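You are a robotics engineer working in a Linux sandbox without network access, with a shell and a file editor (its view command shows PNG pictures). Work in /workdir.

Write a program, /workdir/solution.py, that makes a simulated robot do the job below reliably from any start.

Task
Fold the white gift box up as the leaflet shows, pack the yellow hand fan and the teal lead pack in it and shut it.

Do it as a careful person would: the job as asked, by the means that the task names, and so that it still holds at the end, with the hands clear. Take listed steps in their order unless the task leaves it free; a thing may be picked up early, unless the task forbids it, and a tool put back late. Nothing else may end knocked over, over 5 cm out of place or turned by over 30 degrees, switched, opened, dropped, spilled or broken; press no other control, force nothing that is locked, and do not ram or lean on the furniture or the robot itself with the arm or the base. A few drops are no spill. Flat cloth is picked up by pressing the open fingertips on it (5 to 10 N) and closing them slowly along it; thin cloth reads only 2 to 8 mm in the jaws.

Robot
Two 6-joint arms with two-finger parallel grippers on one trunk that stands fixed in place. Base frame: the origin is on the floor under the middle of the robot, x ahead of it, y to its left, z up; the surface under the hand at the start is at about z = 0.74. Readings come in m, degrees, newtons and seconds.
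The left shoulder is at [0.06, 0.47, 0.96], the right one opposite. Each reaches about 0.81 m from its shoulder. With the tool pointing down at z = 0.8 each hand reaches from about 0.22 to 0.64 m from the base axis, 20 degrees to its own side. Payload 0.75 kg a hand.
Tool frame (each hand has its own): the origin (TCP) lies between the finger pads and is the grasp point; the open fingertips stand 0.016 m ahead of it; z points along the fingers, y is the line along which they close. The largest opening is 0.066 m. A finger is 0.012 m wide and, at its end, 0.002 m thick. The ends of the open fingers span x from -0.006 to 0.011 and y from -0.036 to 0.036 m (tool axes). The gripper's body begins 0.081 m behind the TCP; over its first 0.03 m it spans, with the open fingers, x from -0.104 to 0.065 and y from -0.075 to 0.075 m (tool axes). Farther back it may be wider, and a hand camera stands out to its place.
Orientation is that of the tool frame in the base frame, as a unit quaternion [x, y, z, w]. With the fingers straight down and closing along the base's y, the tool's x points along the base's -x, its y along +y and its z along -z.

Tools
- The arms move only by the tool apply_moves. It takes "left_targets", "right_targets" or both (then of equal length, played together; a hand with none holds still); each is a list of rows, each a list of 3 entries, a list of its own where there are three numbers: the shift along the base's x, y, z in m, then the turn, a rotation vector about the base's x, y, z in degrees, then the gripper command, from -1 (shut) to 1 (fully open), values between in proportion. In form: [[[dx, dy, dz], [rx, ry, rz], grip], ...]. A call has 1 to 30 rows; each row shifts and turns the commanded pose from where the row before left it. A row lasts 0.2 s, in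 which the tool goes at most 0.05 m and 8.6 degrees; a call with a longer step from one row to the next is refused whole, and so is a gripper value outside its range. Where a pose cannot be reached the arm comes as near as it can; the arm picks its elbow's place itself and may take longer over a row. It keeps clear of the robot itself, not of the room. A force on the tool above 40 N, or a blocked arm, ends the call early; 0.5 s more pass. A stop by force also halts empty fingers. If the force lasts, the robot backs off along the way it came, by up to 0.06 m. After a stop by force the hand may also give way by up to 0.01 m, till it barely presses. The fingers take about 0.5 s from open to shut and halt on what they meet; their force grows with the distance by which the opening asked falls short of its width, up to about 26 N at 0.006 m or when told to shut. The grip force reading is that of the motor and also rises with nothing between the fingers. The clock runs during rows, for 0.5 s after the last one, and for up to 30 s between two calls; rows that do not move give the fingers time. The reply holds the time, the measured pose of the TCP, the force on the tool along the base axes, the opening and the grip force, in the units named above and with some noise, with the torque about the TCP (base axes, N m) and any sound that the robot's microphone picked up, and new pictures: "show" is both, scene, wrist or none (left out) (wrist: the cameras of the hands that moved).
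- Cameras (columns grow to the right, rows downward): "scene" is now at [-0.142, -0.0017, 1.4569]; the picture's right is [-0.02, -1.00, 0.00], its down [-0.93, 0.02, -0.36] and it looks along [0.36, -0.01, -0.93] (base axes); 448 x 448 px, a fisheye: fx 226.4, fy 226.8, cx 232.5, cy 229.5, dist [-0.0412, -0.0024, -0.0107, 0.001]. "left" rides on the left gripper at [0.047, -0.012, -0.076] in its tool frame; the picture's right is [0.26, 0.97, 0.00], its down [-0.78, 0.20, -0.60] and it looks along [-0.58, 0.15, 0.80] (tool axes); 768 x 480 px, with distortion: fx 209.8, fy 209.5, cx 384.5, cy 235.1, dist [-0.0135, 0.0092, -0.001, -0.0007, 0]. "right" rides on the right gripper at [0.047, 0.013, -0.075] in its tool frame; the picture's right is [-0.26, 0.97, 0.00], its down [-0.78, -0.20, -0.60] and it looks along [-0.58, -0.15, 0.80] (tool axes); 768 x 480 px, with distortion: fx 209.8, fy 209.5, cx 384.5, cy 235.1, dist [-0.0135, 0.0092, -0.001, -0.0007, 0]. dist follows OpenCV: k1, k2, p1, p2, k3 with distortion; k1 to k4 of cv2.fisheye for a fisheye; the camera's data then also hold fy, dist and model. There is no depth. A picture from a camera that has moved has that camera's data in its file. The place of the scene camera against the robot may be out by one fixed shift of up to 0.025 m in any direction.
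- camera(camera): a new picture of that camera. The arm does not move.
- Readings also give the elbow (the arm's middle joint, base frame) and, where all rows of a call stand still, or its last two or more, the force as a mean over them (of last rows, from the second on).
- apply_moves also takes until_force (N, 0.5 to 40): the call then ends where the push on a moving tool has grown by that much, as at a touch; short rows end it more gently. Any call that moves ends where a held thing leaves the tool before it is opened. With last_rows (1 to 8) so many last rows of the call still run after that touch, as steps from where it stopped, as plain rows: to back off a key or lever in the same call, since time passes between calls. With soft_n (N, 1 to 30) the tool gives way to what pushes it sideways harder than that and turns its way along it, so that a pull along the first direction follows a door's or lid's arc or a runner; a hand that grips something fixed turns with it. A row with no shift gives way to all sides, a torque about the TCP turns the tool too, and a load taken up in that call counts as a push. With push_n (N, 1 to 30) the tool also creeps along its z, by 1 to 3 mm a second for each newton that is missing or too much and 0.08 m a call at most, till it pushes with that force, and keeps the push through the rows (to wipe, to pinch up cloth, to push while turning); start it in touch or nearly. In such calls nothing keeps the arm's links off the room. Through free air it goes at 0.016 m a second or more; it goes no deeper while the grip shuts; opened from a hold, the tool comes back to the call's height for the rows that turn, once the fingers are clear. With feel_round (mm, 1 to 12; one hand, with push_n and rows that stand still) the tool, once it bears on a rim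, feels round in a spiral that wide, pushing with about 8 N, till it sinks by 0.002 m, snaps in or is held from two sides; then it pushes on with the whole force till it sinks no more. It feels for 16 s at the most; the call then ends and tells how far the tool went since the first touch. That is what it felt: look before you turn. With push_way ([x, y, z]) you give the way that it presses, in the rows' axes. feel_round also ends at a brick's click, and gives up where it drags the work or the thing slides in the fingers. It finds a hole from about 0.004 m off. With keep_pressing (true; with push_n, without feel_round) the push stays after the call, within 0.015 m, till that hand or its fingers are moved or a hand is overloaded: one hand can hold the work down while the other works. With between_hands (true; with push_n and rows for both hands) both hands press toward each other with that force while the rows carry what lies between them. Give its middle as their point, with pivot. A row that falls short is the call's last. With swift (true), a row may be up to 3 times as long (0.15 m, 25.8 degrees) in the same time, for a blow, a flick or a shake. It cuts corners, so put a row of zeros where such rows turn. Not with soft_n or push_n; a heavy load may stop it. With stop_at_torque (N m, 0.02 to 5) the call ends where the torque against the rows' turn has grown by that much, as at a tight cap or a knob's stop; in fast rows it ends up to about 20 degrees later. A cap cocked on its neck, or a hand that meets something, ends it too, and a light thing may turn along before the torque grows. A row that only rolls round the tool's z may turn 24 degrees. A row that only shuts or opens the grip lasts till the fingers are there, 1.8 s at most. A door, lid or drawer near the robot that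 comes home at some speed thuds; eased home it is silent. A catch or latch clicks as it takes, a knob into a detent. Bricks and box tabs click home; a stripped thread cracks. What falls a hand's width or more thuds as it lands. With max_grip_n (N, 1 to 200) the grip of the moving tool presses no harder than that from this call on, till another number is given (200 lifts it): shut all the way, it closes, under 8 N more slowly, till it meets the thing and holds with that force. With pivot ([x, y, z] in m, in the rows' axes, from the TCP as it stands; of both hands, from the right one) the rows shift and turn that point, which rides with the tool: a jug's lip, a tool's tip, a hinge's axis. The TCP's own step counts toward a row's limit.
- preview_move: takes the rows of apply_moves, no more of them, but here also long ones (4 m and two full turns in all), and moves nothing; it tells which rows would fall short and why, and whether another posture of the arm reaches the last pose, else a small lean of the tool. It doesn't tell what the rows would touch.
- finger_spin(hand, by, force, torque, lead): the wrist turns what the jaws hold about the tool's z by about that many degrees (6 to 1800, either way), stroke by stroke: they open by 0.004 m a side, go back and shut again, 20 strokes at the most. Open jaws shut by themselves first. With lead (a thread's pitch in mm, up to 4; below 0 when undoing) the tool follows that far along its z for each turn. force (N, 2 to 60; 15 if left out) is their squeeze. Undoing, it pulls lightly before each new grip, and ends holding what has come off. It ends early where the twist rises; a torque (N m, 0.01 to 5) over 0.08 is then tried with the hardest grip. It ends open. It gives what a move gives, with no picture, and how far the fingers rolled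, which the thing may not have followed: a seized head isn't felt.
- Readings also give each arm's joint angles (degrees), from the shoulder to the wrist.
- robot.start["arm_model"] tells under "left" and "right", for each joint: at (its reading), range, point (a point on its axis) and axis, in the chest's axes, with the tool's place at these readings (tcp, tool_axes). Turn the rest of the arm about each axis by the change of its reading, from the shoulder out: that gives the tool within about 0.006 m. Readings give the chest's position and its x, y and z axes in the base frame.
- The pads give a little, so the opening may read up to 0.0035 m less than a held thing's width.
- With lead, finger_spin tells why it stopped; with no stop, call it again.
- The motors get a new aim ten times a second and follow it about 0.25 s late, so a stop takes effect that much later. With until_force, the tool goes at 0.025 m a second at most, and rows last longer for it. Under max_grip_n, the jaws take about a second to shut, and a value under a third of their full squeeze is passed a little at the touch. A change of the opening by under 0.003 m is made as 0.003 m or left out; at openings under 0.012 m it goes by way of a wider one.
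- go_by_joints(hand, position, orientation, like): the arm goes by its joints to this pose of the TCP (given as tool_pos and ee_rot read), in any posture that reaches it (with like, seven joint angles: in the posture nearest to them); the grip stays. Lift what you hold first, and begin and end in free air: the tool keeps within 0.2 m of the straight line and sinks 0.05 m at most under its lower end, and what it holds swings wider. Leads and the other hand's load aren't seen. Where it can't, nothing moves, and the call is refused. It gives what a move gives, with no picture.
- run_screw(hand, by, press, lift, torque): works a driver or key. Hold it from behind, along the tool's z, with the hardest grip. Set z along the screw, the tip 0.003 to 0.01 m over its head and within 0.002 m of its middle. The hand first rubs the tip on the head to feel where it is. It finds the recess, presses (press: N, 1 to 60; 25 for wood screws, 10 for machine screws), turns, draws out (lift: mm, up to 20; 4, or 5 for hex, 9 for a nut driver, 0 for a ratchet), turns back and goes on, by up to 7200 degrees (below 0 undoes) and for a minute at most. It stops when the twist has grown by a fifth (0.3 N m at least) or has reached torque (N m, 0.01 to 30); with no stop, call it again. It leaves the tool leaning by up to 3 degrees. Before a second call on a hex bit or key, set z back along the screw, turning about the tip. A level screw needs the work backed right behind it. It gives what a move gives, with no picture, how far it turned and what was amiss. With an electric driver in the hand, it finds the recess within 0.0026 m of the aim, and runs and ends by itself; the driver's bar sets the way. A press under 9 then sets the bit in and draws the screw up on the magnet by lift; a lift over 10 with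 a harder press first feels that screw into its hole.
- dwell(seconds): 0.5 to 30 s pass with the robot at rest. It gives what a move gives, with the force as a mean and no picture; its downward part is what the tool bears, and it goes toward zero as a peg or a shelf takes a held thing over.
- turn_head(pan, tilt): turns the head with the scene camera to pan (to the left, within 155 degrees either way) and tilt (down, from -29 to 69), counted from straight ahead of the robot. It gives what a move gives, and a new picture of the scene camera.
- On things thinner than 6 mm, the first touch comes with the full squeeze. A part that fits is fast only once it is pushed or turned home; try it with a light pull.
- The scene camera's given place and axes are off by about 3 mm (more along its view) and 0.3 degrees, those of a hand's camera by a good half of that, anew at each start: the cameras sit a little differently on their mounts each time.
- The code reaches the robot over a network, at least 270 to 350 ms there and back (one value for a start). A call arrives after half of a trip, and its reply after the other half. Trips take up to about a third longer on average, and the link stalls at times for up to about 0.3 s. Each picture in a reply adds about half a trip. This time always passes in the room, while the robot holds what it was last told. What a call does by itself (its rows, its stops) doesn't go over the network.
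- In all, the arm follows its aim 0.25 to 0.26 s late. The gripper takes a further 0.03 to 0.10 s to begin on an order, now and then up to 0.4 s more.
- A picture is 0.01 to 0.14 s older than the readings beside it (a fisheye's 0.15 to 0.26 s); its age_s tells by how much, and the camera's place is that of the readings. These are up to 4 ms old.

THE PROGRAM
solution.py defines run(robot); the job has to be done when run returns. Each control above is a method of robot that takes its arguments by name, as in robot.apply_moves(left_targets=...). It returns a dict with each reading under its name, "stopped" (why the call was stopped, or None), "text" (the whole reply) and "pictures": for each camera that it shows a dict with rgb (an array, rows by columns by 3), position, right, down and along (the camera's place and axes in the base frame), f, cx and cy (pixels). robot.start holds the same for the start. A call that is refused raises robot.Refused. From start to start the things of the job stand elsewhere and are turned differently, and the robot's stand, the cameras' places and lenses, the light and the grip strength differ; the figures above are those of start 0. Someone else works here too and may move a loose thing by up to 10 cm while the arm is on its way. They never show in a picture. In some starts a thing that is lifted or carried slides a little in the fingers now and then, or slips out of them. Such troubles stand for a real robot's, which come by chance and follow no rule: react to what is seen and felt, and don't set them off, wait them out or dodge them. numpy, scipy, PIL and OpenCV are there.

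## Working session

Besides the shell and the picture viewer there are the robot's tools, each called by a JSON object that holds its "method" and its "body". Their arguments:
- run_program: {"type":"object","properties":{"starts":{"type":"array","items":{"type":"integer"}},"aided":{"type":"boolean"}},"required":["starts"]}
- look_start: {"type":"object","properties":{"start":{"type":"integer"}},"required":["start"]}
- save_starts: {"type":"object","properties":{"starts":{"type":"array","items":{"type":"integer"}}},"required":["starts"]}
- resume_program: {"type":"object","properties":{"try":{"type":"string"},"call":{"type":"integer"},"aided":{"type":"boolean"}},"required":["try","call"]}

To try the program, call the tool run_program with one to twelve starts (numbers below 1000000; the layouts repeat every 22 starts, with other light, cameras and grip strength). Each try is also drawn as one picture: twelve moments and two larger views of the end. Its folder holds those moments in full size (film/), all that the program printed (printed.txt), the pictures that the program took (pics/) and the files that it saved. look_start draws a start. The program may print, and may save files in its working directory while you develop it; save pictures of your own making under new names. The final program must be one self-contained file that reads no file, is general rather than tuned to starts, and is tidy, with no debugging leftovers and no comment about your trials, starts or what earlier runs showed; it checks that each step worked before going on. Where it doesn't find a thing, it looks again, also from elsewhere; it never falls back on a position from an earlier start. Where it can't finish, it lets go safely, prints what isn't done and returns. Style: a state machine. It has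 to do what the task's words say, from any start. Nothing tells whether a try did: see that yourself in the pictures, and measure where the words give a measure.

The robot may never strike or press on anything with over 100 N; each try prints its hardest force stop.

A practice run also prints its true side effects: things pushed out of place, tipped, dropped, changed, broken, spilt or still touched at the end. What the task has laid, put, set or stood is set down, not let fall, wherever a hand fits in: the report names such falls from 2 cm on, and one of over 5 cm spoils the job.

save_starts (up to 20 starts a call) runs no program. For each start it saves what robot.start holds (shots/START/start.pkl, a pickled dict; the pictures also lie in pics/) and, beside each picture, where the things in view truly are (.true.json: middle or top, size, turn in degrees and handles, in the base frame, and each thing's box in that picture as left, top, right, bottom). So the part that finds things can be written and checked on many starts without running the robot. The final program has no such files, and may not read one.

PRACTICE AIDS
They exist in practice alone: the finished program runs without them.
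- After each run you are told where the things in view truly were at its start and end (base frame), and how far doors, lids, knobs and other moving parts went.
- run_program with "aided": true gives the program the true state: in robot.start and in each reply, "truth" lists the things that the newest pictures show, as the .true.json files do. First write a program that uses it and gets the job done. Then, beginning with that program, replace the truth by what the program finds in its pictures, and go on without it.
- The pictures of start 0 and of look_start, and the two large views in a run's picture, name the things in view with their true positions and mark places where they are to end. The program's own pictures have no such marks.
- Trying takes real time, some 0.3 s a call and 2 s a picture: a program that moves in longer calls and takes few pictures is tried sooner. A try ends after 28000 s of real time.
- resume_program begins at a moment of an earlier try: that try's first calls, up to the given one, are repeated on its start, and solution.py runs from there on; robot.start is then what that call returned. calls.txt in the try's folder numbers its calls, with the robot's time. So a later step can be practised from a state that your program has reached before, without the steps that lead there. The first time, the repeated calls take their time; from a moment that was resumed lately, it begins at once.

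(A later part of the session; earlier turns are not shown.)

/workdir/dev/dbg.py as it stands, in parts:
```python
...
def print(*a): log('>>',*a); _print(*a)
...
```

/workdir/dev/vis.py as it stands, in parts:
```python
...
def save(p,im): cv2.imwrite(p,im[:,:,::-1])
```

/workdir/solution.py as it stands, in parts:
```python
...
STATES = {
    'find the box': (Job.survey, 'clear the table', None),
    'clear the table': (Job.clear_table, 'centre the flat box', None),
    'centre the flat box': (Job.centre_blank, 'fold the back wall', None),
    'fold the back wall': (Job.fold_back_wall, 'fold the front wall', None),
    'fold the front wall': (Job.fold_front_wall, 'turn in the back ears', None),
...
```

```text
truly, at the end (base frame, m): white gift box middle [0.38, -0.001, 0.741], turned -100.0 degrees; yellow hand fan middle [0.419, 0.461, 0.774], turned -179.0 degrees; white gift box inside top [0.384, -0.002, 0.742], turned -100.0 degrees; teal lead pack middle [0.32, -0.406, 0.751], turned 152.0 degrees; white gift box right lid wing middle [0.475, -0.133, 0.844], turned to 81.2 degrees (shut 90.0, open 0.0); white gift box right inner wall middle [0.358, -0.135, 0.817], turned to 76.8 degrees (shut 90.0, open 0.0); white gift box left wall top middle [0.399, 0.113, 0.816], turned to 85.0 degrees (shut 90.0, open 0.0); white gift box right wall top middle [0.352, -0.167, 0.8], turned to 30.7 degrees (shut 90.0, open 0.0); white gift box right back ear middle [0.395, -0.125, 0.78], turned to 81.0 degrees (shut 90.0, open 0.0); white gift box left lid wing middle [0.512, 0.089, 0.844], turned to 88.2 degrees (shut 90.0, open 0.0); white gift box left outer wall middle [0.4, 0.116, 0.779], turned to 89.7 degrees (shut 90.0, open 0.0); white gift box left inner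 wall middle [0.399, 0.111, 0.78], turned to 94.4 degrees (shut 90.0, open 0.0); white gift box left front ear middle [0.37, 0.118, 0.777], turned to 89.5 degrees (shut 90.0, open 0.0); white gift box right outer wall middle [0.356, -0.143, 0.769], turned to 48.5 degrees (shut 90.0, open 0.0); white gift box left back ear middle [0.433, 0.107, 0.78], turned to 89.9 degrees (shut 90.0, open 0.0); white gift box lid middle [0.494, -0.02, 0.816], turned to -82.3 degrees (shut 90.0, open 0.0)
truly, parts that move: white gift box left outer wall turns from 90 (shut) to 0 (open) degrees: -0 at the start, -0.1 to 90.1 on the way, 89.7 at the end; white gift box right front ear turns from 90 (shut) to 0 (open) degrees: -0 at the start, -74.6 to 162.3 on the way, 87.9 at the end; white gift box left wall top turns from 90 (shut) to 0 (open) degrees: 0 at the start, -1.8 to 92.2 on the way, 85 at the end; white gift box right wall top turns from 90 (shut) to 0 (open) degrees: 0 at the start, -2.4 to 55.6 on the way, 30.7 at the end; white gift box right outer wall turns from 90 (shut) to 0 (open) degrees: -0 at the start, -0.2 to 90.4 on the way, 48.5 at the end; white gift box left back ear turns from 90 (shut) to 0 (open) degrees: 0 at the start, -76 to 152.4 on the way, 89.9 at the end; white gift box right inner wall turns from 90 (shut) to 0 (open) degrees: 0 at the start, -0.2 to 135.3 on the way, 76.8 at the end; white gift box left front ear turns from 90 (shut) to 0 (open) degrees: -0 at the start, -74.6 to 164 on the way, 89.5 at the end
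Trouble in "fold the right side": the right side wall did not click.
Trouble in "fold the right side": the box has moved.
Trouble in "fold the right side": the right side wall did not click.
Trouble in "fold the right side": the box has moved.
Not done: fold the right side, pack the lead pack, pack the hand fan, fold the wings in, swing the lid over, tuck the flap in, press the lid shut.

start 86: the program ran to its end; ended at 785 s after 340 calls; force stops 0; side effects: none; picture: runs/082_start86/film.png
truly, at the start (base frame, m): white gift box middle [0.282, -0.07, 0.741], turned -114.0 degrees; yellow hand fan middle [0.406, 0.406, 0.774], turned -71.0 degrees; white gift box inside top [0.285, -0.072, 0.742], turned -114.0 degrees; teal lead pack middle [0.278, -0.391, 0.751], turned -70.0 degrees; white gift box left wall top middle [0.361, 0.109, 0.741], turned to 0.0 degrees (shut 90.0, open 0.0); white gift box left outer wall middle [0.345, 0.073, 0.741], turned to -0.0 degrees (shut 90.0, open 0.0); white gift box left inner wall middle [0.377, 0.145, 0.741], turned to 0.0 degrees (shut 90.0, open 0.0); white gift box left front ear middle [0.257, 0.094, 0.741], turned to -0.0 degrees (shut 90.0, open 0.0); white gift box left back ear middle [0.42, 0.022, 0.741], turned to 0.0 degrees (shut 90.0, open 0.0); white gift box right lid wing middle [0.391, -0.27, 0.741], turned to 0.0 degrees (shut 90.0, open 0.0); white gift box right back ear middle [0.307, -0.234, 0.741], turned to 0.0 degrees (shut 90.0, open 0.0); white gift box lid middle [0.447, -0.143, 0.741], turned to -0.0 degrees (shut 90.0, open 0.0); white gift box tuck flap middle [0.527, -0.179, 0.741], turned to -0.0 degrees (shut 90.0, open 0.0); white gift box front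 wall middle [0.199, -0.033, 0.741], turned to -0.0 degrees (shut 90.0, open 0.0); white gift box back wall middle [0.365, -0.107, 0.741], turned to -0.0 degrees (shut 90.0, open 0.0); white gift box left lid wing middle [0.503, -0.017, 0.741], turned to 0.0 degrees (shut 90.0, open 0.0)
truly, at the end (base frame, m): white gift box middle [0.381, 0.008, 0.741], turned -92.0 degrees; white gift box left wall top middle [0.384, 0.125, 0.816], turned to 88.9 degrees (shut 90.0, open 0.0); white gift box right wall top middle [0.378, -0.108, 0.816], turned to 92.7 degrees (shut 90.0, open 0.0); white gift box left lid wing middle [0.385, 0.116, 0.786], turned to 94.1 degrees (shut 90.0, open 0.0); white gift box left outer wall middle [0.385, 0.127, 0.779], turned to 89.7 degrees (shut 90.0, open 0.0); white gift box left inner wall middle [0.384, 0.122, 0.779], turned to 90.5 degrees (shut 90.0, open 0.0); white gift box right lid wing middle [0.379, -0.099, 0.786], turned to 95.6 degrees (shut 90.0, open 0.0); white gift box right outer wall middle [0.377, -0.11, 0.779], turned to 89.7 degrees (shut 90.0, open 0.0); white gift box right inner wall middle [0.378, -0.105, 0.779], turned to 86.9 degrees (shut 90.0, open 0.0); white gift box lid middle [0.381, 0.008, 0.814], turned to 91.5 degrees (shut 90.0, open 0.0); white gift box back wall middle [0.434, 0.007, 0.779], turned to 90.8 degrees (shut 90.0, open 0.0); white gift box front wall middle [0.327, 0.01, 0.778], turned to 89.4 degrees (shut 90.0, open 0.0); white gift box tuck flap middle [0.329, 0.01, 0.777], turned to 88.2 degrees (shut 90.0, open 0.0); gift box leaflet middle [0.71, 0.029, 0.873], turned -92.0 degrees
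truly, parts that move: white gift box left wall top turns from 90 (shut) to 0 (open) degrees: 0 at the start, -3.8 to 98 on the way, 88.9 at the end; white gift box left outer wall turns from 90 (shut) to 0 (open) degrees: -0 at the start, -0.5 to 90.3 on the way, 89.7 at the end; white gift box left inner wall turns from 90 (shut) to 0 (open) degrees: 0 at the start, 0 to 107.7 on the way, 90.5 at the end; white gift box left front ear turns from 90 (shut) to 0 (open) degrees: -0 at the start, -76.1 to 168.6 on the way, 89.5 at the end; white gift box left back ear turns from 90 (shut) to 0 (open) degrees: 0 at the start, -74.8 to 152 on the way, 89.5 at the end; white gift box right lid wing turns from 90 (shut) to 0 (open) degrees: 0 at the start, 0 to 172 on the way, 95.6 at the end; white gift box right back ear turns from 90 (shut) to 0 (open) degrees: 0 at the start, -74.8 to 155.8 on the way, 89.5 at the end; white gift box lid turns from 90 (shut) to 0 (open) degrees: -0 at the start, -140 to 91.5 on the way, 91.5 at the end
Done: the box is folded, packed and shut.

start 87: the program ran to its end; ended at 782 s after 352 calls; force stops 0; side effects: none; picture: runs/082_start87/film.png
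truly, at the start (base frame, m): white gift box middle [0.286, -0.005, 0.741], turned -113.0 degrees; yellow hand fan middle [0.312, 0.425, 0.774], turned 110.0 degrees; white gift box inside top [0.289, -0.007, 0.742], turned -113.0 degrees; teal lead pack middle [0.352, -0.41, 0.751], turned -48.0 degrees; white gift box left outer wall middle [0.347, 0.139, 0.741], turned to -0.0 degrees (shut 90.0, open 0.0); white gift box left wall top middle [0.362, 0.175, 0.741], turned to 0.0 degrees (shut 90.0, open 0.0); white gift box left front ear middle [0.258, 0.158, 0.741], turned to -0.0 degrees (shut 90.0, open 0.0); white gift box left inner wall middle [0.377, 0.211, 0.741], turned to 0.0 degrees (shut 90.0, open 0.0); white gift box left back ear middle [0.422, 0.089, 0.741], turned to 0.0 degrees (shut 90.0, open 0.0); white gift box right lid wing middle [0.398, -0.203, 0.741], turned to 0.0 degrees (shut 90.0, open 0.0); white gift box right back ear middle [0.313, -0.169, 0.741], turned to 0.0 degrees (shut 90.0, open 0.0); white gift box front wall middle [0.202, 0.03, 0.741], turned to -0.0 degrees (shut 90.0, open 0.0); white gift box back wall middle [0.369, -0.041, 0.741], turned to -0.0 degrees (shut 90.0, open 0.0); white gift box lid middle [0.452, -0.076, 0.741], turned to -0.0 degrees (shut 90.0, open 0.0); white gift box left lid wing middle [0.506, 0.052, 0.741], turned to 0.0 degrees (shut 90.0, open 0.0); white gift box right outer wall middle [0.225, -0.149, 0.741], turned to -0.0 degrees (shut 90.0, open 0.0)
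truly, at the end (base frame, m): white gift box middle [0.374, -0.005, 0.741], turned -90.0 degrees; white gift box left wall top middle [0.375, 0.111, 0.816], turned to 86.0 degrees (shut 90.0, open 0.0); white gift box right wall top middle [0.373, -0.121, 0.816], turned to 94.1 degrees (shut 90.0, open 0.0); white gift box left lid wing middle [0.376, 0.104, 0.786], turned to 91.1 degrees (shut 90.0, open 0.0); white gift box left outer wall middle [0.375, 0.113, 0.779], turned to 89.7 degrees (shut 90.0, open 0.0); white gift box left inner wall middle [0.375, 0.108, 0.779], turned to 93.4 degrees (shut 90.0, open 0.0); white gift box right lid wing middle [0.374, -0.113, 0.786], turned to 93.9 degrees (shut 90.0, open 0.0); white gift box right outer wall middle [0.373, -0.124, 0.779], turned to 89.7 degrees (shut 90.0, open 0.0); white gift box right inner wall middle [0.373, -0.119, 0.779], turned to 86.0 degrees (shut 90.0, open 0.0); white gift box lid middle [0.374, -0.005, 0.814], turned to 91.4 degrees (shut 90.0, open 0.0); white gift box back wall middle [0.427, -0.006, 0.779], turned to 90.8 degrees (shut 90.0, open 0.0); white gift box front wall middle [0.32, -0.005, 0.778], turned to 89.4 degrees (shut 90.0, open 0.0); gift box leaflet middle [0.712, -0.01, 0.873], turned -90.0 degrees
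truly, parts that move: white gift box left outer wall turns from 90 (shut) to 0 (open) degrees: -0 at the start, -0.1 to 90.3 on the way, 89.7 at the end; white gift box left wall top turns from 90 (shut) to 0 (open) degrees: 0 at the start, -3.2 to 88.3 on the way, 86 at the end; white gift box left front ear turns from 90 (shut) to 0 (open) degrees: -0 at the start, -75.6 to 155.9 on the way, 89.5 at the end; white gift box left inner wall turns from 90 (shut) to 0 (open) degrees: 0 at the start, -0.5 to 112.4 on the way, 93.4 at the end; white gift box left back ear turns from 90 (shut) to 0 (open) degrees: 0 at the start, -76 to 152.3 on the way, 89.5 at the end; white gift box right lid wing turns from 90 (shut) to 0 (open) degrees: 0 at the start, 0 to 172 on the way, 93.9 at the end; white gift box right back ear turns from 90 (shut) to 0 (open) degrees: 0 at the start, -76 to 153.3 on the way, 89.5 at the end; white gift box front wall turns from 90 (shut) to 0 (open) degrees: -0 at the start, -0 to 163.8 on the way, 89.4 at the end
Done: the box is folded, packed and shut.

start 88: the program ran to its end; ended at 775 s after 332 calls; force stops 0; side effects: none; picture: runs/082_start88/film.png
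truly, at the start (base frame, m): white gift box middle [0.365, -0.142, 0.741], turned -119.0 degrees; yellow hand fan middle [0.522, 0.285, 0.774], turned -55.0 degrees; white gift box inside top [0.369, -0.144, 0.742], turned -119.0 degrees; teal lead pack middle [0.352, -0.448, 0.751], turned 29.0 degrees; white gift box right lid wing middle [0.455, -0.351, 0.741], turned to 0.0 degrees (shut 90.0, open 0.0); white gift box right back ear middle [0.374, -0.308, 0.741], turned to 0.0 degrees (shut 90.0, open 0.0); white gift box left front ear middle [0.356, 0.023, 0.741], turned to -0.0 degrees (shut 90.0, open 0.0); white gift box right outer wall middle [0.288, -0.278, 0.741], turned to -0.0 degrees (shut 90.0, open 0.0); white gift box right wall top middle [0.269, -0.313, 0.741], turned to 0.0 degrees (shut 90.0, open 0.0); white gift box front wall middle [0.286, -0.097, 0.741], turned to -0.0 degrees (shut 90.0, open 0.0); white gift box lid middle [0.523, -0.231, 0.741], turned to -0.0 degrees (shut 90.0, open 0.0); white gift box back wall middle [0.445, -0.187, 0.741], turned to -0.0 degrees (shut 90.0, open 0.0); white gift box right inner wall middle [0.25, -0.347, 0.741], turned to 0.0 degrees (shut 90.0, open 0.0); white gift box left outer wall middle [0.442, -0.006, 0.741], turned to -0.0 degrees (shut 90.0, open 0.0); white gift box tuck flap middle [0.598, -0.274, 0.741], turned to -0.0 degrees (shut 90.0, open 0.0); white gift box left wall top middle [0.462, 0.028, 0.741], turned to 0.0 degrees (shut 90.0, open 0.0)
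truly, at the end (base frame, m): white gift box middle [0.387, 0.003, 0.741], turned -91.0 degrees; white gift box left wall top middle [0.389, 0.12, 0.816], turned to 85.7 degrees (shut 90.0, open 0.0); white gift box right wall top middle [0.385, -0.113, 0.816], turned to 95.4 degrees (shut 90.0, open 0.0); white gift box left lid wing middle [0.39, 0.112, 0.786], turned to 93.5 degrees (shut 90.0, open 0.0); white gift box left outer wall middle [0.389, 0.122, 0.779], turned to 89.7 degrees (shut 90.0, open 0.0); white gift box right lid wing middle [0.387, -0.106, 0.786], turned to 91.2 degrees (shut 90.0, open 0.0); white gift box left inner wall middle [0.389, 0.117, 0.779], turned to 93.7 degrees (shut 90.0, open 0.0); white gift box right outer wall middle [0.385, -0.115, 0.779], turned to 89.7 degrees (shut 90.0, open 0.0); white gift box right inner wall middle [0.385, -0.11, 0.779], turned to 84.3 degrees (shut 90.0, open 0.0); white gift box lid middle [0.387, 0.003, 0.814], turned to 91.5 degrees (shut 90.0, open 0.0); white gift box back wall middle [0.44, 0.003, 0.779], turned to 90.8 degrees (shut 90.0, open 0.0); white gift box front wall middle [0.333, 0.004, 0.778], turned to 89.4 degrees (shut 90.0, open 0.0); white gift box tuck flap middle [0.335, 0.004, 0.777], turned to 88.2 degrees (shut 90.0, open 0.0)
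truly, parts that move: white gift box right lid wing turns from 90 (shut) to 0 (open) degrees: 0 at the start, 0 to 172 on the way, 91.2 at the end; white gift box right back ear turns from 90 (shut) to 0 (open) degrees: 0 at the start, -74 to 152 on the way, 89.5 at the end; white gift box left front ear turns from 90 (shut) to 0 (open) degrees: -0 at the start, -74.7 to 163.5 on the way, 89.5 at the end; white gift box right outer wall turns from 90 (shut) to 0 (open) degrees: -0 at the start, -0.1 to 90.3 on the way, 89.7 at the end; white gift box right wall top turns from 90 (shut) to 0 (open) degrees: 0 at the start, -3.7 to 95.8 on the way, 95.4 at the end; white gift box front wall turns from 90 (shut) to 0 (open) degrees: -0 at the start, -0 to 163.4 on the way, 89.4 at the end; white gift box lid turns from 90 (shut) to 0 (open) degrees: -0 at the start, -140 to 91.5 on the way, 91.5 at the end; white gift box back wall turns from 90 (shut) to 0 (open) degrees: -0 at the start, -0 to 165.2 on the way, 90.8 at the end
Done: the box is folded, packed and shut.

start 89: the program ran to its end; ended at 785 s after 351 calls; force stops 0; side effects: none; picture: runs/082_start89/film.png
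truly, at the start (base frame, m): white gift box middle [0.305, -0.015, 0.741], turned -121.0 degrees; yellow hand fan middle [0.439, 0.25, 0.774], turned 139.0 degrees; white gift box inside top [0.308, -0.017, 0.742], turned -121.0 degrees; teal lead pack middle [0.326, -0.32, 0.751], turned -145.0 degrees; white gift box right lid wing middle [0.39, -0.227, 0.741], turned to 0.0 degrees (shut 90.0, open 0.0); white gift box right back ear middle [0.31, -0.181, 0.741], turned to 0.0 degrees (shut 90.0, open 0.0); white gift box lid middle [0.46, -0.108, 0.741], turned to -0.0 degrees (shut 90.0, open 0.0); white gift box back wall middle [0.383, -0.062, 0.741], turned to -0.0 degrees (shut 90.0, open 0.0); white gift box tuck flap middle [0.535, -0.152, 0.741], turned to -0.0 degrees (shut 90.0, open 0.0); white gift box right outer wall middle [0.225, -0.149, 0.741], turned to -0.0 degrees (shut 90.0, open 0.0); white gift box right wall top middle [0.205, -0.184, 0.741], turned to 0.0 degrees (shut 90.0, open 0.0); white gift box left front ear middle [0.3, 0.15, 0.741], turned to -0.0 degrees (shut 90.0, open 0.0); white gift box front wall middle [0.227, 0.031, 0.741], turned to -0.0 degrees (shut 90.0, open 0.0); white gift box right inner wall middle [0.185, -0.217, 0.741], turned to 0.0 degrees (shut 90.0, open 0.0); white gift box left outer wall middle [0.385, 0.119, 0.741], turned to 0.0 degrees (shut 90.0, open 0.0); white gift box left wall top middle [0.405, 0.153, 0.741], turned to -0.0 degrees (shut 90.0, open 0.0)
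truly, at the end (base frame, m): white gift box middle [0.397, 0.012, 0.741], turned -94.0 degrees; white gift box left wall top middle [0.404, 0.128, 0.816], turned to 89.2 degrees (shut 90.0, open 0.0); white gift box right wall top middle [0.39, -0.104, 0.816], turned to 95.3 degrees (shut 90.0, open 0.0); white gift box left lid wing middle [0.405, 0.12, 0.786], turned to 94.5 degrees (shut 90.0, open 0.0); white gift box left outer wall middle [0.405, 0.131, 0.779], turned to 89.7 degrees (shut 90.0, open 0.0); white gift box right lid wing middle [0.392, -0.097, 0.786], turned to 91.5 degrees (shut 90.0, open 0.0); white gift box left inner wall middle [0.404, 0.125, 0.779], turned to 90.3 degrees (shut 90.0, open 0.0); white gift box right outer wall middle [0.39, -0.106, 0.779], turned to 89.7 degrees (shut 90.0, open 0.0); white gift box right inner wall middle [0.39, -0.101, 0.779], turned to 84.3 degrees (shut 90.0, open 0.0); white gift box left back ear middle [0.434, 0.126, 0.776], turned to 89.5 degrees (shut 90.0, open 0.0); white gift box lid middle [0.397, 0.012, 0.814], turned to 91.5 degrees (shut 90.0, open 0.0); white gift box front wall middle [0.343, 0.016, 0.778], turned to 89.4 degrees (shut 90.0, open 0.0); white gift box tuck flap middle [0.346, 0.015, 0.777], turned to 88.2 degrees (shut 90.0, open 0.0); white gift box back wall middle [0.45, 0.009, 0.779], turned to 90.8 degrees (shut 90.0, open 0.0); gift box leaflet middle [0.719, -0.095, 0.873], turned -92.0 degrees
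truly, parts that move: white gift box right lid wing turns from 90 (shut) to 0 (open) degrees: 0 at the start, 0 to 172 on the way, 91.5 at the end; white gift box right back ear turns from 90 (shut) to 0 (open) degrees: 0 at the start, -72.9 to 155.1 on the way, 89.5 at the end; white gift box lid turns from 90 (shut) to 0 (open) degrees: -0 at the start, -140 to 91.5 on the way, 91.5 at the end; white gift box back wall turns from 90 (shut) to 0 (open) degrees: -0 at the start, -0 to 164.8 on the way, 90.8 at the end; white gift box tuck flap turns from 90 (shut) to 0 (open) degrees: -0 at the start, -0 to 111.7 on the way, 88.2 at the end; white gift box right outer wall turns from 90 (shut) to 0 (open) degrees: -0 at the start, -0 to 90.2 on the way, 89.7 at the end; white gift box right wall top turns from 90 (shut) to 0 (open) degrees: 0 at the start, 0 to 99.4 on the way, 95.3 at the end; white gift box left front ear turns from 90 (shut) to 0 (open) degrees: -0 at the start, -74.2 to 167.1 on the way, 89.5 at the end
Done: the box is folded, packed and shut.

start 90: the program ran to its end; ended at 779 s after 339 calls; force stops 0; side effects: none; picture: runs/082_start90/film.png
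truly, at the start (base frame, m): white gift box middle [0.312, 0.018, 0.741], turned -87.0 degrees; yellow hand fan middle [0.448, 0.446, 0.774], turned -15.0 degrees; white gift box inside top [0.316, 0.018, 0.742], turned -87.0 degrees; teal lead pack middle [0.44, -0.285, 0.751], turned -155.0 degrees; white gift box right outer wall middle [0.322, -0.138, 0.741], turned to -0.0 degrees (shut 90.0, open 0.0); white gift box right back ear middle [0.41, -0.116, 0.741], turned to 0.0 degrees (shut 90.0, open 0.0); white gift box right wall top middle [0.324, -0.177, 0.741], turned to 0.0 degrees (shut 90.0, open 0.0); white gift box right front ear middle [0.232, -0.127, 0.741], turned to -0.0 degrees (shut 90.0, open 0.0); white gift box right inner wall middle [0.327, -0.217, 0.741], turned to 0.0 degrees (shut 90.0, open 0.0); white gift box back wall middle [0.403, 0.024, 0.741], turned to -0.0 degrees (shut 90.0, open 0.0); white gift box right lid wing middle [0.501, -0.109, 0.741], turned to 0.0 degrees (shut 90.0, open 0.0); white gift box front wall middle [0.222, 0.013, 0.741], turned to -0.0 degrees (shut 90.0, open 0.0); white gift box lid middle [0.493, 0.029, 0.741], turned to -0.0 degrees (shut 90.0, open 0.0); white gift box left wall top middle [0.301, 0.214, 0.741], turned to 0.0 degrees (shut 90.0, open 0.0); white gift box left inner wall middle [0.298, 0.253, 0.741], turned to 0.0 degrees (shut 90.0, open 0.0); white gift box left outer wall middle [0.303, 0.174, 0.741], turned to -0.0 degrees (shut 90.0, open 0.0)
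truly, at the end (base frame, m): white gift box left wall top middle [0.389, 0.134, 0.816], turned to 88.2 degrees (shut 90.0, open 0.0); white gift box right wall top middle [0.386, -0.098, 0.816], turned to 93.9 degrees (shut 90.0, open 0.0); white gift box left lid wing middle [0.39, 0.124, 0.786], turned to 97.5 degrees (shut 90.0, open 0.0); white gift box left outer wall middle [0.389, 0.137, 0.779], turned to 89.7 degrees (shut 90.0, open 0.0); white gift box left inner wall middle [0.389, 0.131, 0.779], turned to 91.2 degrees (shut 90.0, open 0.0); white gift box right lid wing middle [0.387, -0.093, 0.786], turned to 88.7 degrees (shut 90.0, open 0.0); white gift box right outer wall middle [0.386, -0.1, 0.779], turned to 89.7 degrees (shut 90.0, open 0.0); white gift box right inner wall middle [0.386, -0.096, 0.779], turned to 86.0 degrees (shut 90.0, open 0.0); white gift box lid middle [0.387, 0.018, 0.814], turned to 91.5 degrees (shut 90.0, open 0.0); white gift box back wall middle [0.44, 0.017, 0.779], turned to 90.8 degrees (shut 90.0, open 0.0); white gift box front wall middle [0.333, 0.019, 0.778], turned to 89.4 degrees (shut 90.0, open 0.0); white gift box tuck flap middle [0.336, 0.019, 0.777], turned to 88.2 degrees (shut 90.0, open 0.0); gift box leaflet middle [0.762, 0.002, 0.873], turned -92.0 degrees
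truly, parts that move: white gift box right outer wall turns from 90 (shut) to 0 (open) degrees: -0 at the start, -0.1 to 90.1 on the way, 89.7 at the end; white gift box right back ear turns from 90 (shut) to 0 (open) degrees: 0 at the start, -77.2 to 153.5 on the way, 89.5 at the end; white gift box right wall top turns from 90 (shut) to 0 (open) degrees: 0 at the start, -2.3 to 99.6 on the way, 93.9 at the end; white gift box right front ear turns from 90 (shut) to 0 (open) degrees: -0 at the start, -75.2 to 156.7 on the way, 89.5 at the end; white gift box right inner wall turns from 90 (shut) to 0 (open) degrees: 0 at the start, -0.4 to 106 on the way, 86 at the end; white gift box back wall turns from 90 (shut) to 0 (open) degrees: -0 at the start, -0 to 166.3 on the way, 90.8 at the end; white gift box right lid wing turns from 90 (shut) to 0 (open) degrees: 0 at the start, 0 to 172 on the way, 88.7 at the end; white gift box front wall turns from 90 (shut) to 0 (open) degrees: -0 at the start, -0 to 163.6 on the way, 89.4 at the end
Done: the box is folded, packed and shut.

start 91: the program ran to its end; ended at 881 s after 386 calls; force stops 0; side effects: none; picture: runs/082_start91/film.png
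truly, at the start (base frame, m): white gift box middle [0.331, 0.029, 0.741], turned -97.0 degrees; yellow hand fan middle [0.549, 0.343, 0.774], turned 13.0 degrees; white gift box inside top [0.335, 0.029, 0.742], turned -97.0 degrees; teal lead pack middle [0.421, -0.259, 0.751], turned 108.0 degrees; white gift box right outer wall middle [0.311, -0.126, 0.741], turned to -0.0 degrees (shut 90.0, open 0.0); white gift box right back ear middle [0.402, -0.121, 0.741], turned to 0.0 degrees (shut 90.0, open 0.0); white gift box right wall top middle [0.306, -0.165, 0.741], turned to 0.0 degrees (shut 90.0, open 0.0); white gift box right inner wall middle [0.301, -0.204, 0.741], turned to 0.0 degrees (shut 90.0, open 0.0); white gift box right front ear middle [0.225, -0.098, 0.741], turned to -0.0 degrees (shut 90.0, open 0.0); white gift box back wall middle [0.422, 0.017, 0.741], turned to -0.0 degrees (shut 90.0, open 0.0); white gift box right lid wing middle [0.493, -0.131, 0.741], turned to 0.0 degrees (shut 90.0, open 0.0); white gift box front wall middle [0.241, 0.041, 0.741], turned to -0.0 degrees (shut 90.0, open 0.0); white gift box left outer wall middle [0.351, 0.184, 0.741], turned to -0.0 degrees (shut 90.0, open 0.0); white gift box left front ear middle [0.261, 0.179, 0.741], turned to -0.0 degrees (shut 90.0, open 0.0); white gift box left wall top middle [0.356, 0.223, 0.741], turned to 0.0 degrees (shut 90.0, open 0.0); white gift box lid middle [0.511, 0.006, 0.741], turned to -0.0 degrees (shut 90.0, open 0.0)
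truly, at the end (base frame, m): white gift box middle [0.392, 0.001, 0.741], turned -93.0 degrees; white gift box right wall top middle [0.386, -0.115, 0.816], turned to 89.5 degrees (shut 90.0, open 0.0); white gift box left wall top middle [0.399, 0.117, 0.816], turned to 86.1 degrees (shut 90.0, open 0.0); white gift box right lid wing middle [0.388, -0.106, 0.786], turned to 95.4 degrees (shut 90.0, open 0.0); white gift box left lid wing middle [0.4, 0.11, 0.786], turned to 92.0 degrees (shut 90.0, open 0.0); white gift box right outer wall middle [0.386, -0.118, 0.779], turned to 89.7 degrees (shut 90.0, open 0.0); white gift box left outer wall middle [0.399, 0.119, 0.779], turned to 89.7 degrees (shut 90.0, open 0.0); white gift box right inner wall middle [0.386, -0.112, 0.779], turned to 89.9 degrees (shut 90.0, open 0.0); white gift box left inner wall middle [0.398, 0.114, 0.779], turned to 93.3 degrees (shut 90.0, open 0.0); white gift box lid middle [0.393, 0.001, 0.814], turned to 91.5 degrees (shut 90.0, open 0.0); white gift box back wall middle [0.445, -0.002, 0.779], turned to 90.8 degrees (shut 90.0, open 0.0); white gift box front wall middle [0.339, 0.004, 0.778], turned to 89.4 degrees (shut 90.0, open 0.0); white gift box tuck flap middle [0.341, 0.004, 0.777], turned to 88.2 degrees (shut 90.0, open 0.0); gift box leaflet middle [0.761, 0.097, 0.873], turned -90.0 degrees; manual carton middle [0.75, -0.4, 0.795], turned -88.0 degrees
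truly, parts that move: white gift box right outer wall turns from 90 (shut) to 0 (open) degrees: -0 at the start, -0.1 to 90.4 on the way, 89.7 at the end; white gift box right back ear turns from 90 (shut) to 0 (open) degrees: 0 at the start, -69.7 to 151.3 on the way, 89.5 at the end; white gift box right wall top turns from 90 (shut) to 0 (open) degrees: 0 at the start, -1.8 to 103 on the way, 89.5 at the end; white gift box right inner wall turns from 90 (shut) to 0 (open) degrees: 0 at the start, -0.7 to 107.3 on the way, 89.9 at the end; white gift box right front ear turns from 90 (shut) to 0 (open) degrees: -0 at the start, -74 to 165.7 on the way, 89.5 at the end; white gift box back wall turns from 90 (shut) to 0 (open) degrees: -0 at the start, -0 to 163.8 on the way, 90.8 at the end; white gift box right lid wing turns from 90 (shut) to 0 (open) degrees: 0 at the start, 0 to 172 on the way, 95.4 at the end; white gift box front wall turns from 90 (shut) to 0 (open) degrees: -0 at the start, -0 to 163.3 on the way, 89.4 at the end
Done: the box is folded, packed and shut.
```

```bash
cd /workdir && cp solution.py sol_082.py && ls runs/082_start85 runs/082_start85/film | head -40; ls runs/082_start85/pics | tail -40 | tr '\n' ' '; head -c 600 runs/082_start85/calls.txt; python3 -c "
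from PIL import Image
im=Image.open('runs/082_start85/film.png'); print(im.size); im.thumbnail((1300,1300)); im.save('v.png')"
```

```text
runs/082_start85:
calls.txt
film
film.png
pics
printed.txt
solution.py

runs/082_start85/film:
00_0s.png
01_29s.png
02_55s.png
03_95s.png
04_140s.png
05_178s.png
06_254s.png
07_323s.png
08_451s.png
09_610s.png
10_667s.png
11_745s.png
204_right.json 204_right.png 208_left.json 208_left.png 233_right.json 233_right.png 260_left.json 260_left.png 261_right.json 261_right.png 265_right.json 265_right.png 313_scene.json 313_scene.png 314_left.json 314_left.png 315_right.json 315_right.png 318_right.json 318_right.png 324_scene.json 324_scene.png 325_left.json 325_left.png 326_right.json 326_right.png 335_left.json 335_left.png 336_right.json 336_right.png 340_right.json 340_right.png 373_scene.json 373_scene.png 374_left.json 374_left.png 375_right.json 375_right.png 379_right.json 379_right.png 1 2.0 s go_by_joints
2 3.8 s go_by_joints
3 5.1 s turn_head
4 8.5 s apply_moves
5 11.7 s apply_moves
6 14.7 s apply_moves
7 17.9 s apply_moves
8 23.2 s apply_moves
9 24.6 s apply_moves
10 24.9 s camera
11 25.6 s camera
12 26.4 s camera
13 28.8 s apply_moves
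14 29.1 s camera
15 29.9 s camera
16 30.7 s camera
17 34.3 s apply_moves
18 35.7 s apply_moves
19 36.0 s camera
20 38.1 s apply_moves
21 38.4 s camera
22 42.5 s apply_moves
23 43.9 s apply_moves
24 47.1 s apply_moves
25 48.5 s apply_moves
26 50.0 s apply_moves
27 51.2 s apply_moves
28 52.8 s apply_moves
29 55.4 s apply_moves
30 58.2 s apply(1280, 1000)
```

View /workdir/v.png

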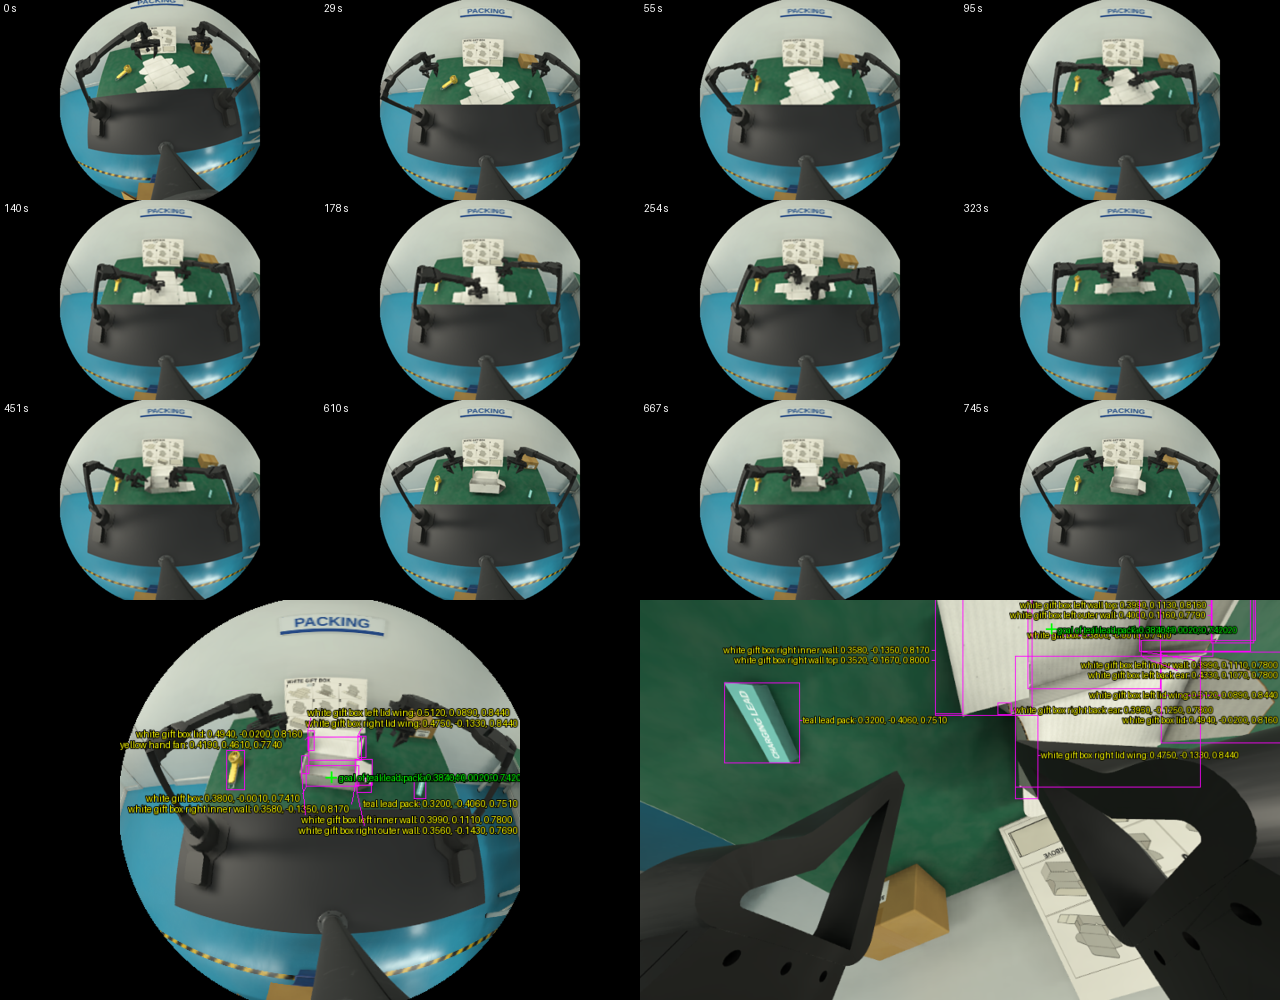

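```bash
cd /workdir && cat > dev/b4.py <<'E'
def body(m): STATES['fold the right side']=(STATES['fold the right side'][0],None,None)
E
./mr b4 && tail -1 solution.py
```

```text
def body(m): STATES['fold the right side']=(STATES['fold the right side'][0],None,None)
```

{"method": "run_program", "body": {"starts": [85], "aided": true}}

```text
start 85: the program ran to its end; ended at 544 s after 235 calls; force stops 1, the hardest at 40 N; side effects: none; picture: runs/083_start85/film.png
truly, at the start (base frame, m): white gift box middle [0.329, -0.056, 0.741], turned -66.0 degrees; yellow hand fan middle [0.431, 0.339, 0.774], turned 126.0 degrees; white gift box inside top [0.333, -0.054, 0.742], turned -66.0 degrees; teal lead pack middle [0.32, -0.406, 0.751], turned 152.0 degrees; white gift box left outer wall middle [0.265, 0.086, 0.741], turned to -0.0 degrees (shut 90.0, open 0.0); white gift box right front ear middle [0.306, -0.22, 0.741], turned to -0.0 degrees (shut 90.0, open 0.0); white gift box left wall top middle [0.248, 0.122, 0.741], turned to 0.0 degrees (shut 90.0, open 0.0); white gift box right wall top middle [0.41, -0.234, 0.741], turned to 0.0 degrees (shut 90.0, open 0.0); white gift box right outer wall middle [0.394, -0.198, 0.741], turned to -0.0 degrees (shut 90.0, open 0.0); white gift box left back ear middle [0.353, 0.108, 0.741], turned to 0.0 degrees (shut 90.0, open 0.0); white gift box right inner wall middle [0.427, -0.27, 0.741], turned to 0.0 degrees (shut 90.0, open 0.0); white gift box left front ear middle [0.19, 0.034, 0.741], turned to -0.0 degrees (shut 90.0, open 0.0); white gift box left inner wall middle [0.232, 0.158, 0.741], turned to 0.0 degrees (shut 90.0, open 0.0); white gift box back wall middle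 [0.412, -0.018, 0.741], turned to -0.0 degrees (shut 90.0, open 0.0); white gift box front wall middle [0.247, -0.094, 0.741], turned to -0.0 degrees (shut 90.0, open 0.0); white gift box right back ear middle [0.468, -0.146, 0.741], turned to 0.0 degrees (shut 90.0, open 0.0)
truly, at the end (base frame, m): white gift box middle [0.39, -0.004, 0.741], turned -86.0 degrees; yellow hand fan middle [0.42, 0.46, 0.774], turned -180.0 degrees; white gift box inside top [0.394, -0.004, 0.742], turned -86.0 degrees; teal lead pack middle [0.32, -0.406, 0.751], turned 152.0 degrees; white gift box right wall top middle [0.399, -0.12, 0.816], turned to 88.9 degrees (shut 90.0, open 0.0); white gift box left lid wing middle [0.487, 0.114, 0.847], turned to 89.2 degrees (shut 90.0, open 0.0); white gift box left wall top middle [0.381, 0.112, 0.816], turned to 88.6 degrees (shut 90.0, open 0.0); white gift box right lid wing middle [0.504, -0.111, 0.847], turned to 79.5 degrees (shut 90.0, open 0.0); white gift box right outer wall middle [0.399, -0.122, 0.779], turned to 89.7 degrees (shut 90.0, open 0.0); white gift box right inner wall middle [0.399, -0.117, 0.779], turned to 91.0 degrees (shut 90.0, open 0.0); white gift box left outer wall middle [0.381, 0.114, 0.779], turned to 89.6 degrees (shut 90.0, open 0.0); white gift box left back ear middle [0.412, 0.114, 0.777], turned to 89.5 degrees (shut 90.0, open 0.0); white gift box left inner wall middle [0.381, 0.109, 0.779], turned to 90.8 degrees (shut 90.0, open 0.0); white gift box right back ear middle [0.43, -0.118, 0.777], turned to 89.5 degrees (shut 90.0, open 0.0); white gift box lid middle [0.497, 0.004, 0.819], turned to -85.2 degrees (shut 90.0, open 0.0); white gift box back wall middle [0.444, 0.0, 0.779],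 turned to 88.7 degrees (shut 90.0, open 0.0)
truly, parts that move: white gift box left outer wall turns from 90 (shut) to 0 (open) degrees: -0 at the start, -0 to 89.9 on the way, 89.6 at the end; white gift box right front ear turns from 90 (shut) to 0 (open) degrees: -0 at the start, -74.6 to 164.2 on the way, 89.5 at the end; white gift box left wall top turns from 90 (shut) to 0 (open) degrees: 0 at the start, -0.1 to 95.2 on the way, 88.6 at the end; white gift box right wall top turns from 90 (shut) to 0 (open) degrees: 0 at the start, -0.1 to 91.4 on the way, 88.9 at the end; white gift box right outer wall turns from 90 (shut) to 0 (open) degrees: -0 at the start, -0.2 to 90.3 on the way, 89.7 at the end; white gift box left back ear turns from 90 (shut) to 0 (open) degrees: 0 at the start, -74.4 to 153.4 on the way, 89.5 at the end; white gift box right inner wall turns from 90 (shut) to 0 (open) degrees: 0 at the start, -0.2 to 107 on the way, 91 at the end; white gift box left front ear turns from 90 (shut) to 0 (open) degrees: -0 at the start, -74.6 to 161.7 on the way, 89.5 at the end
Done: the box is folded, packed and shut.
n235 real 645 (390, -4, 4.0, 0) lid=-85
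```

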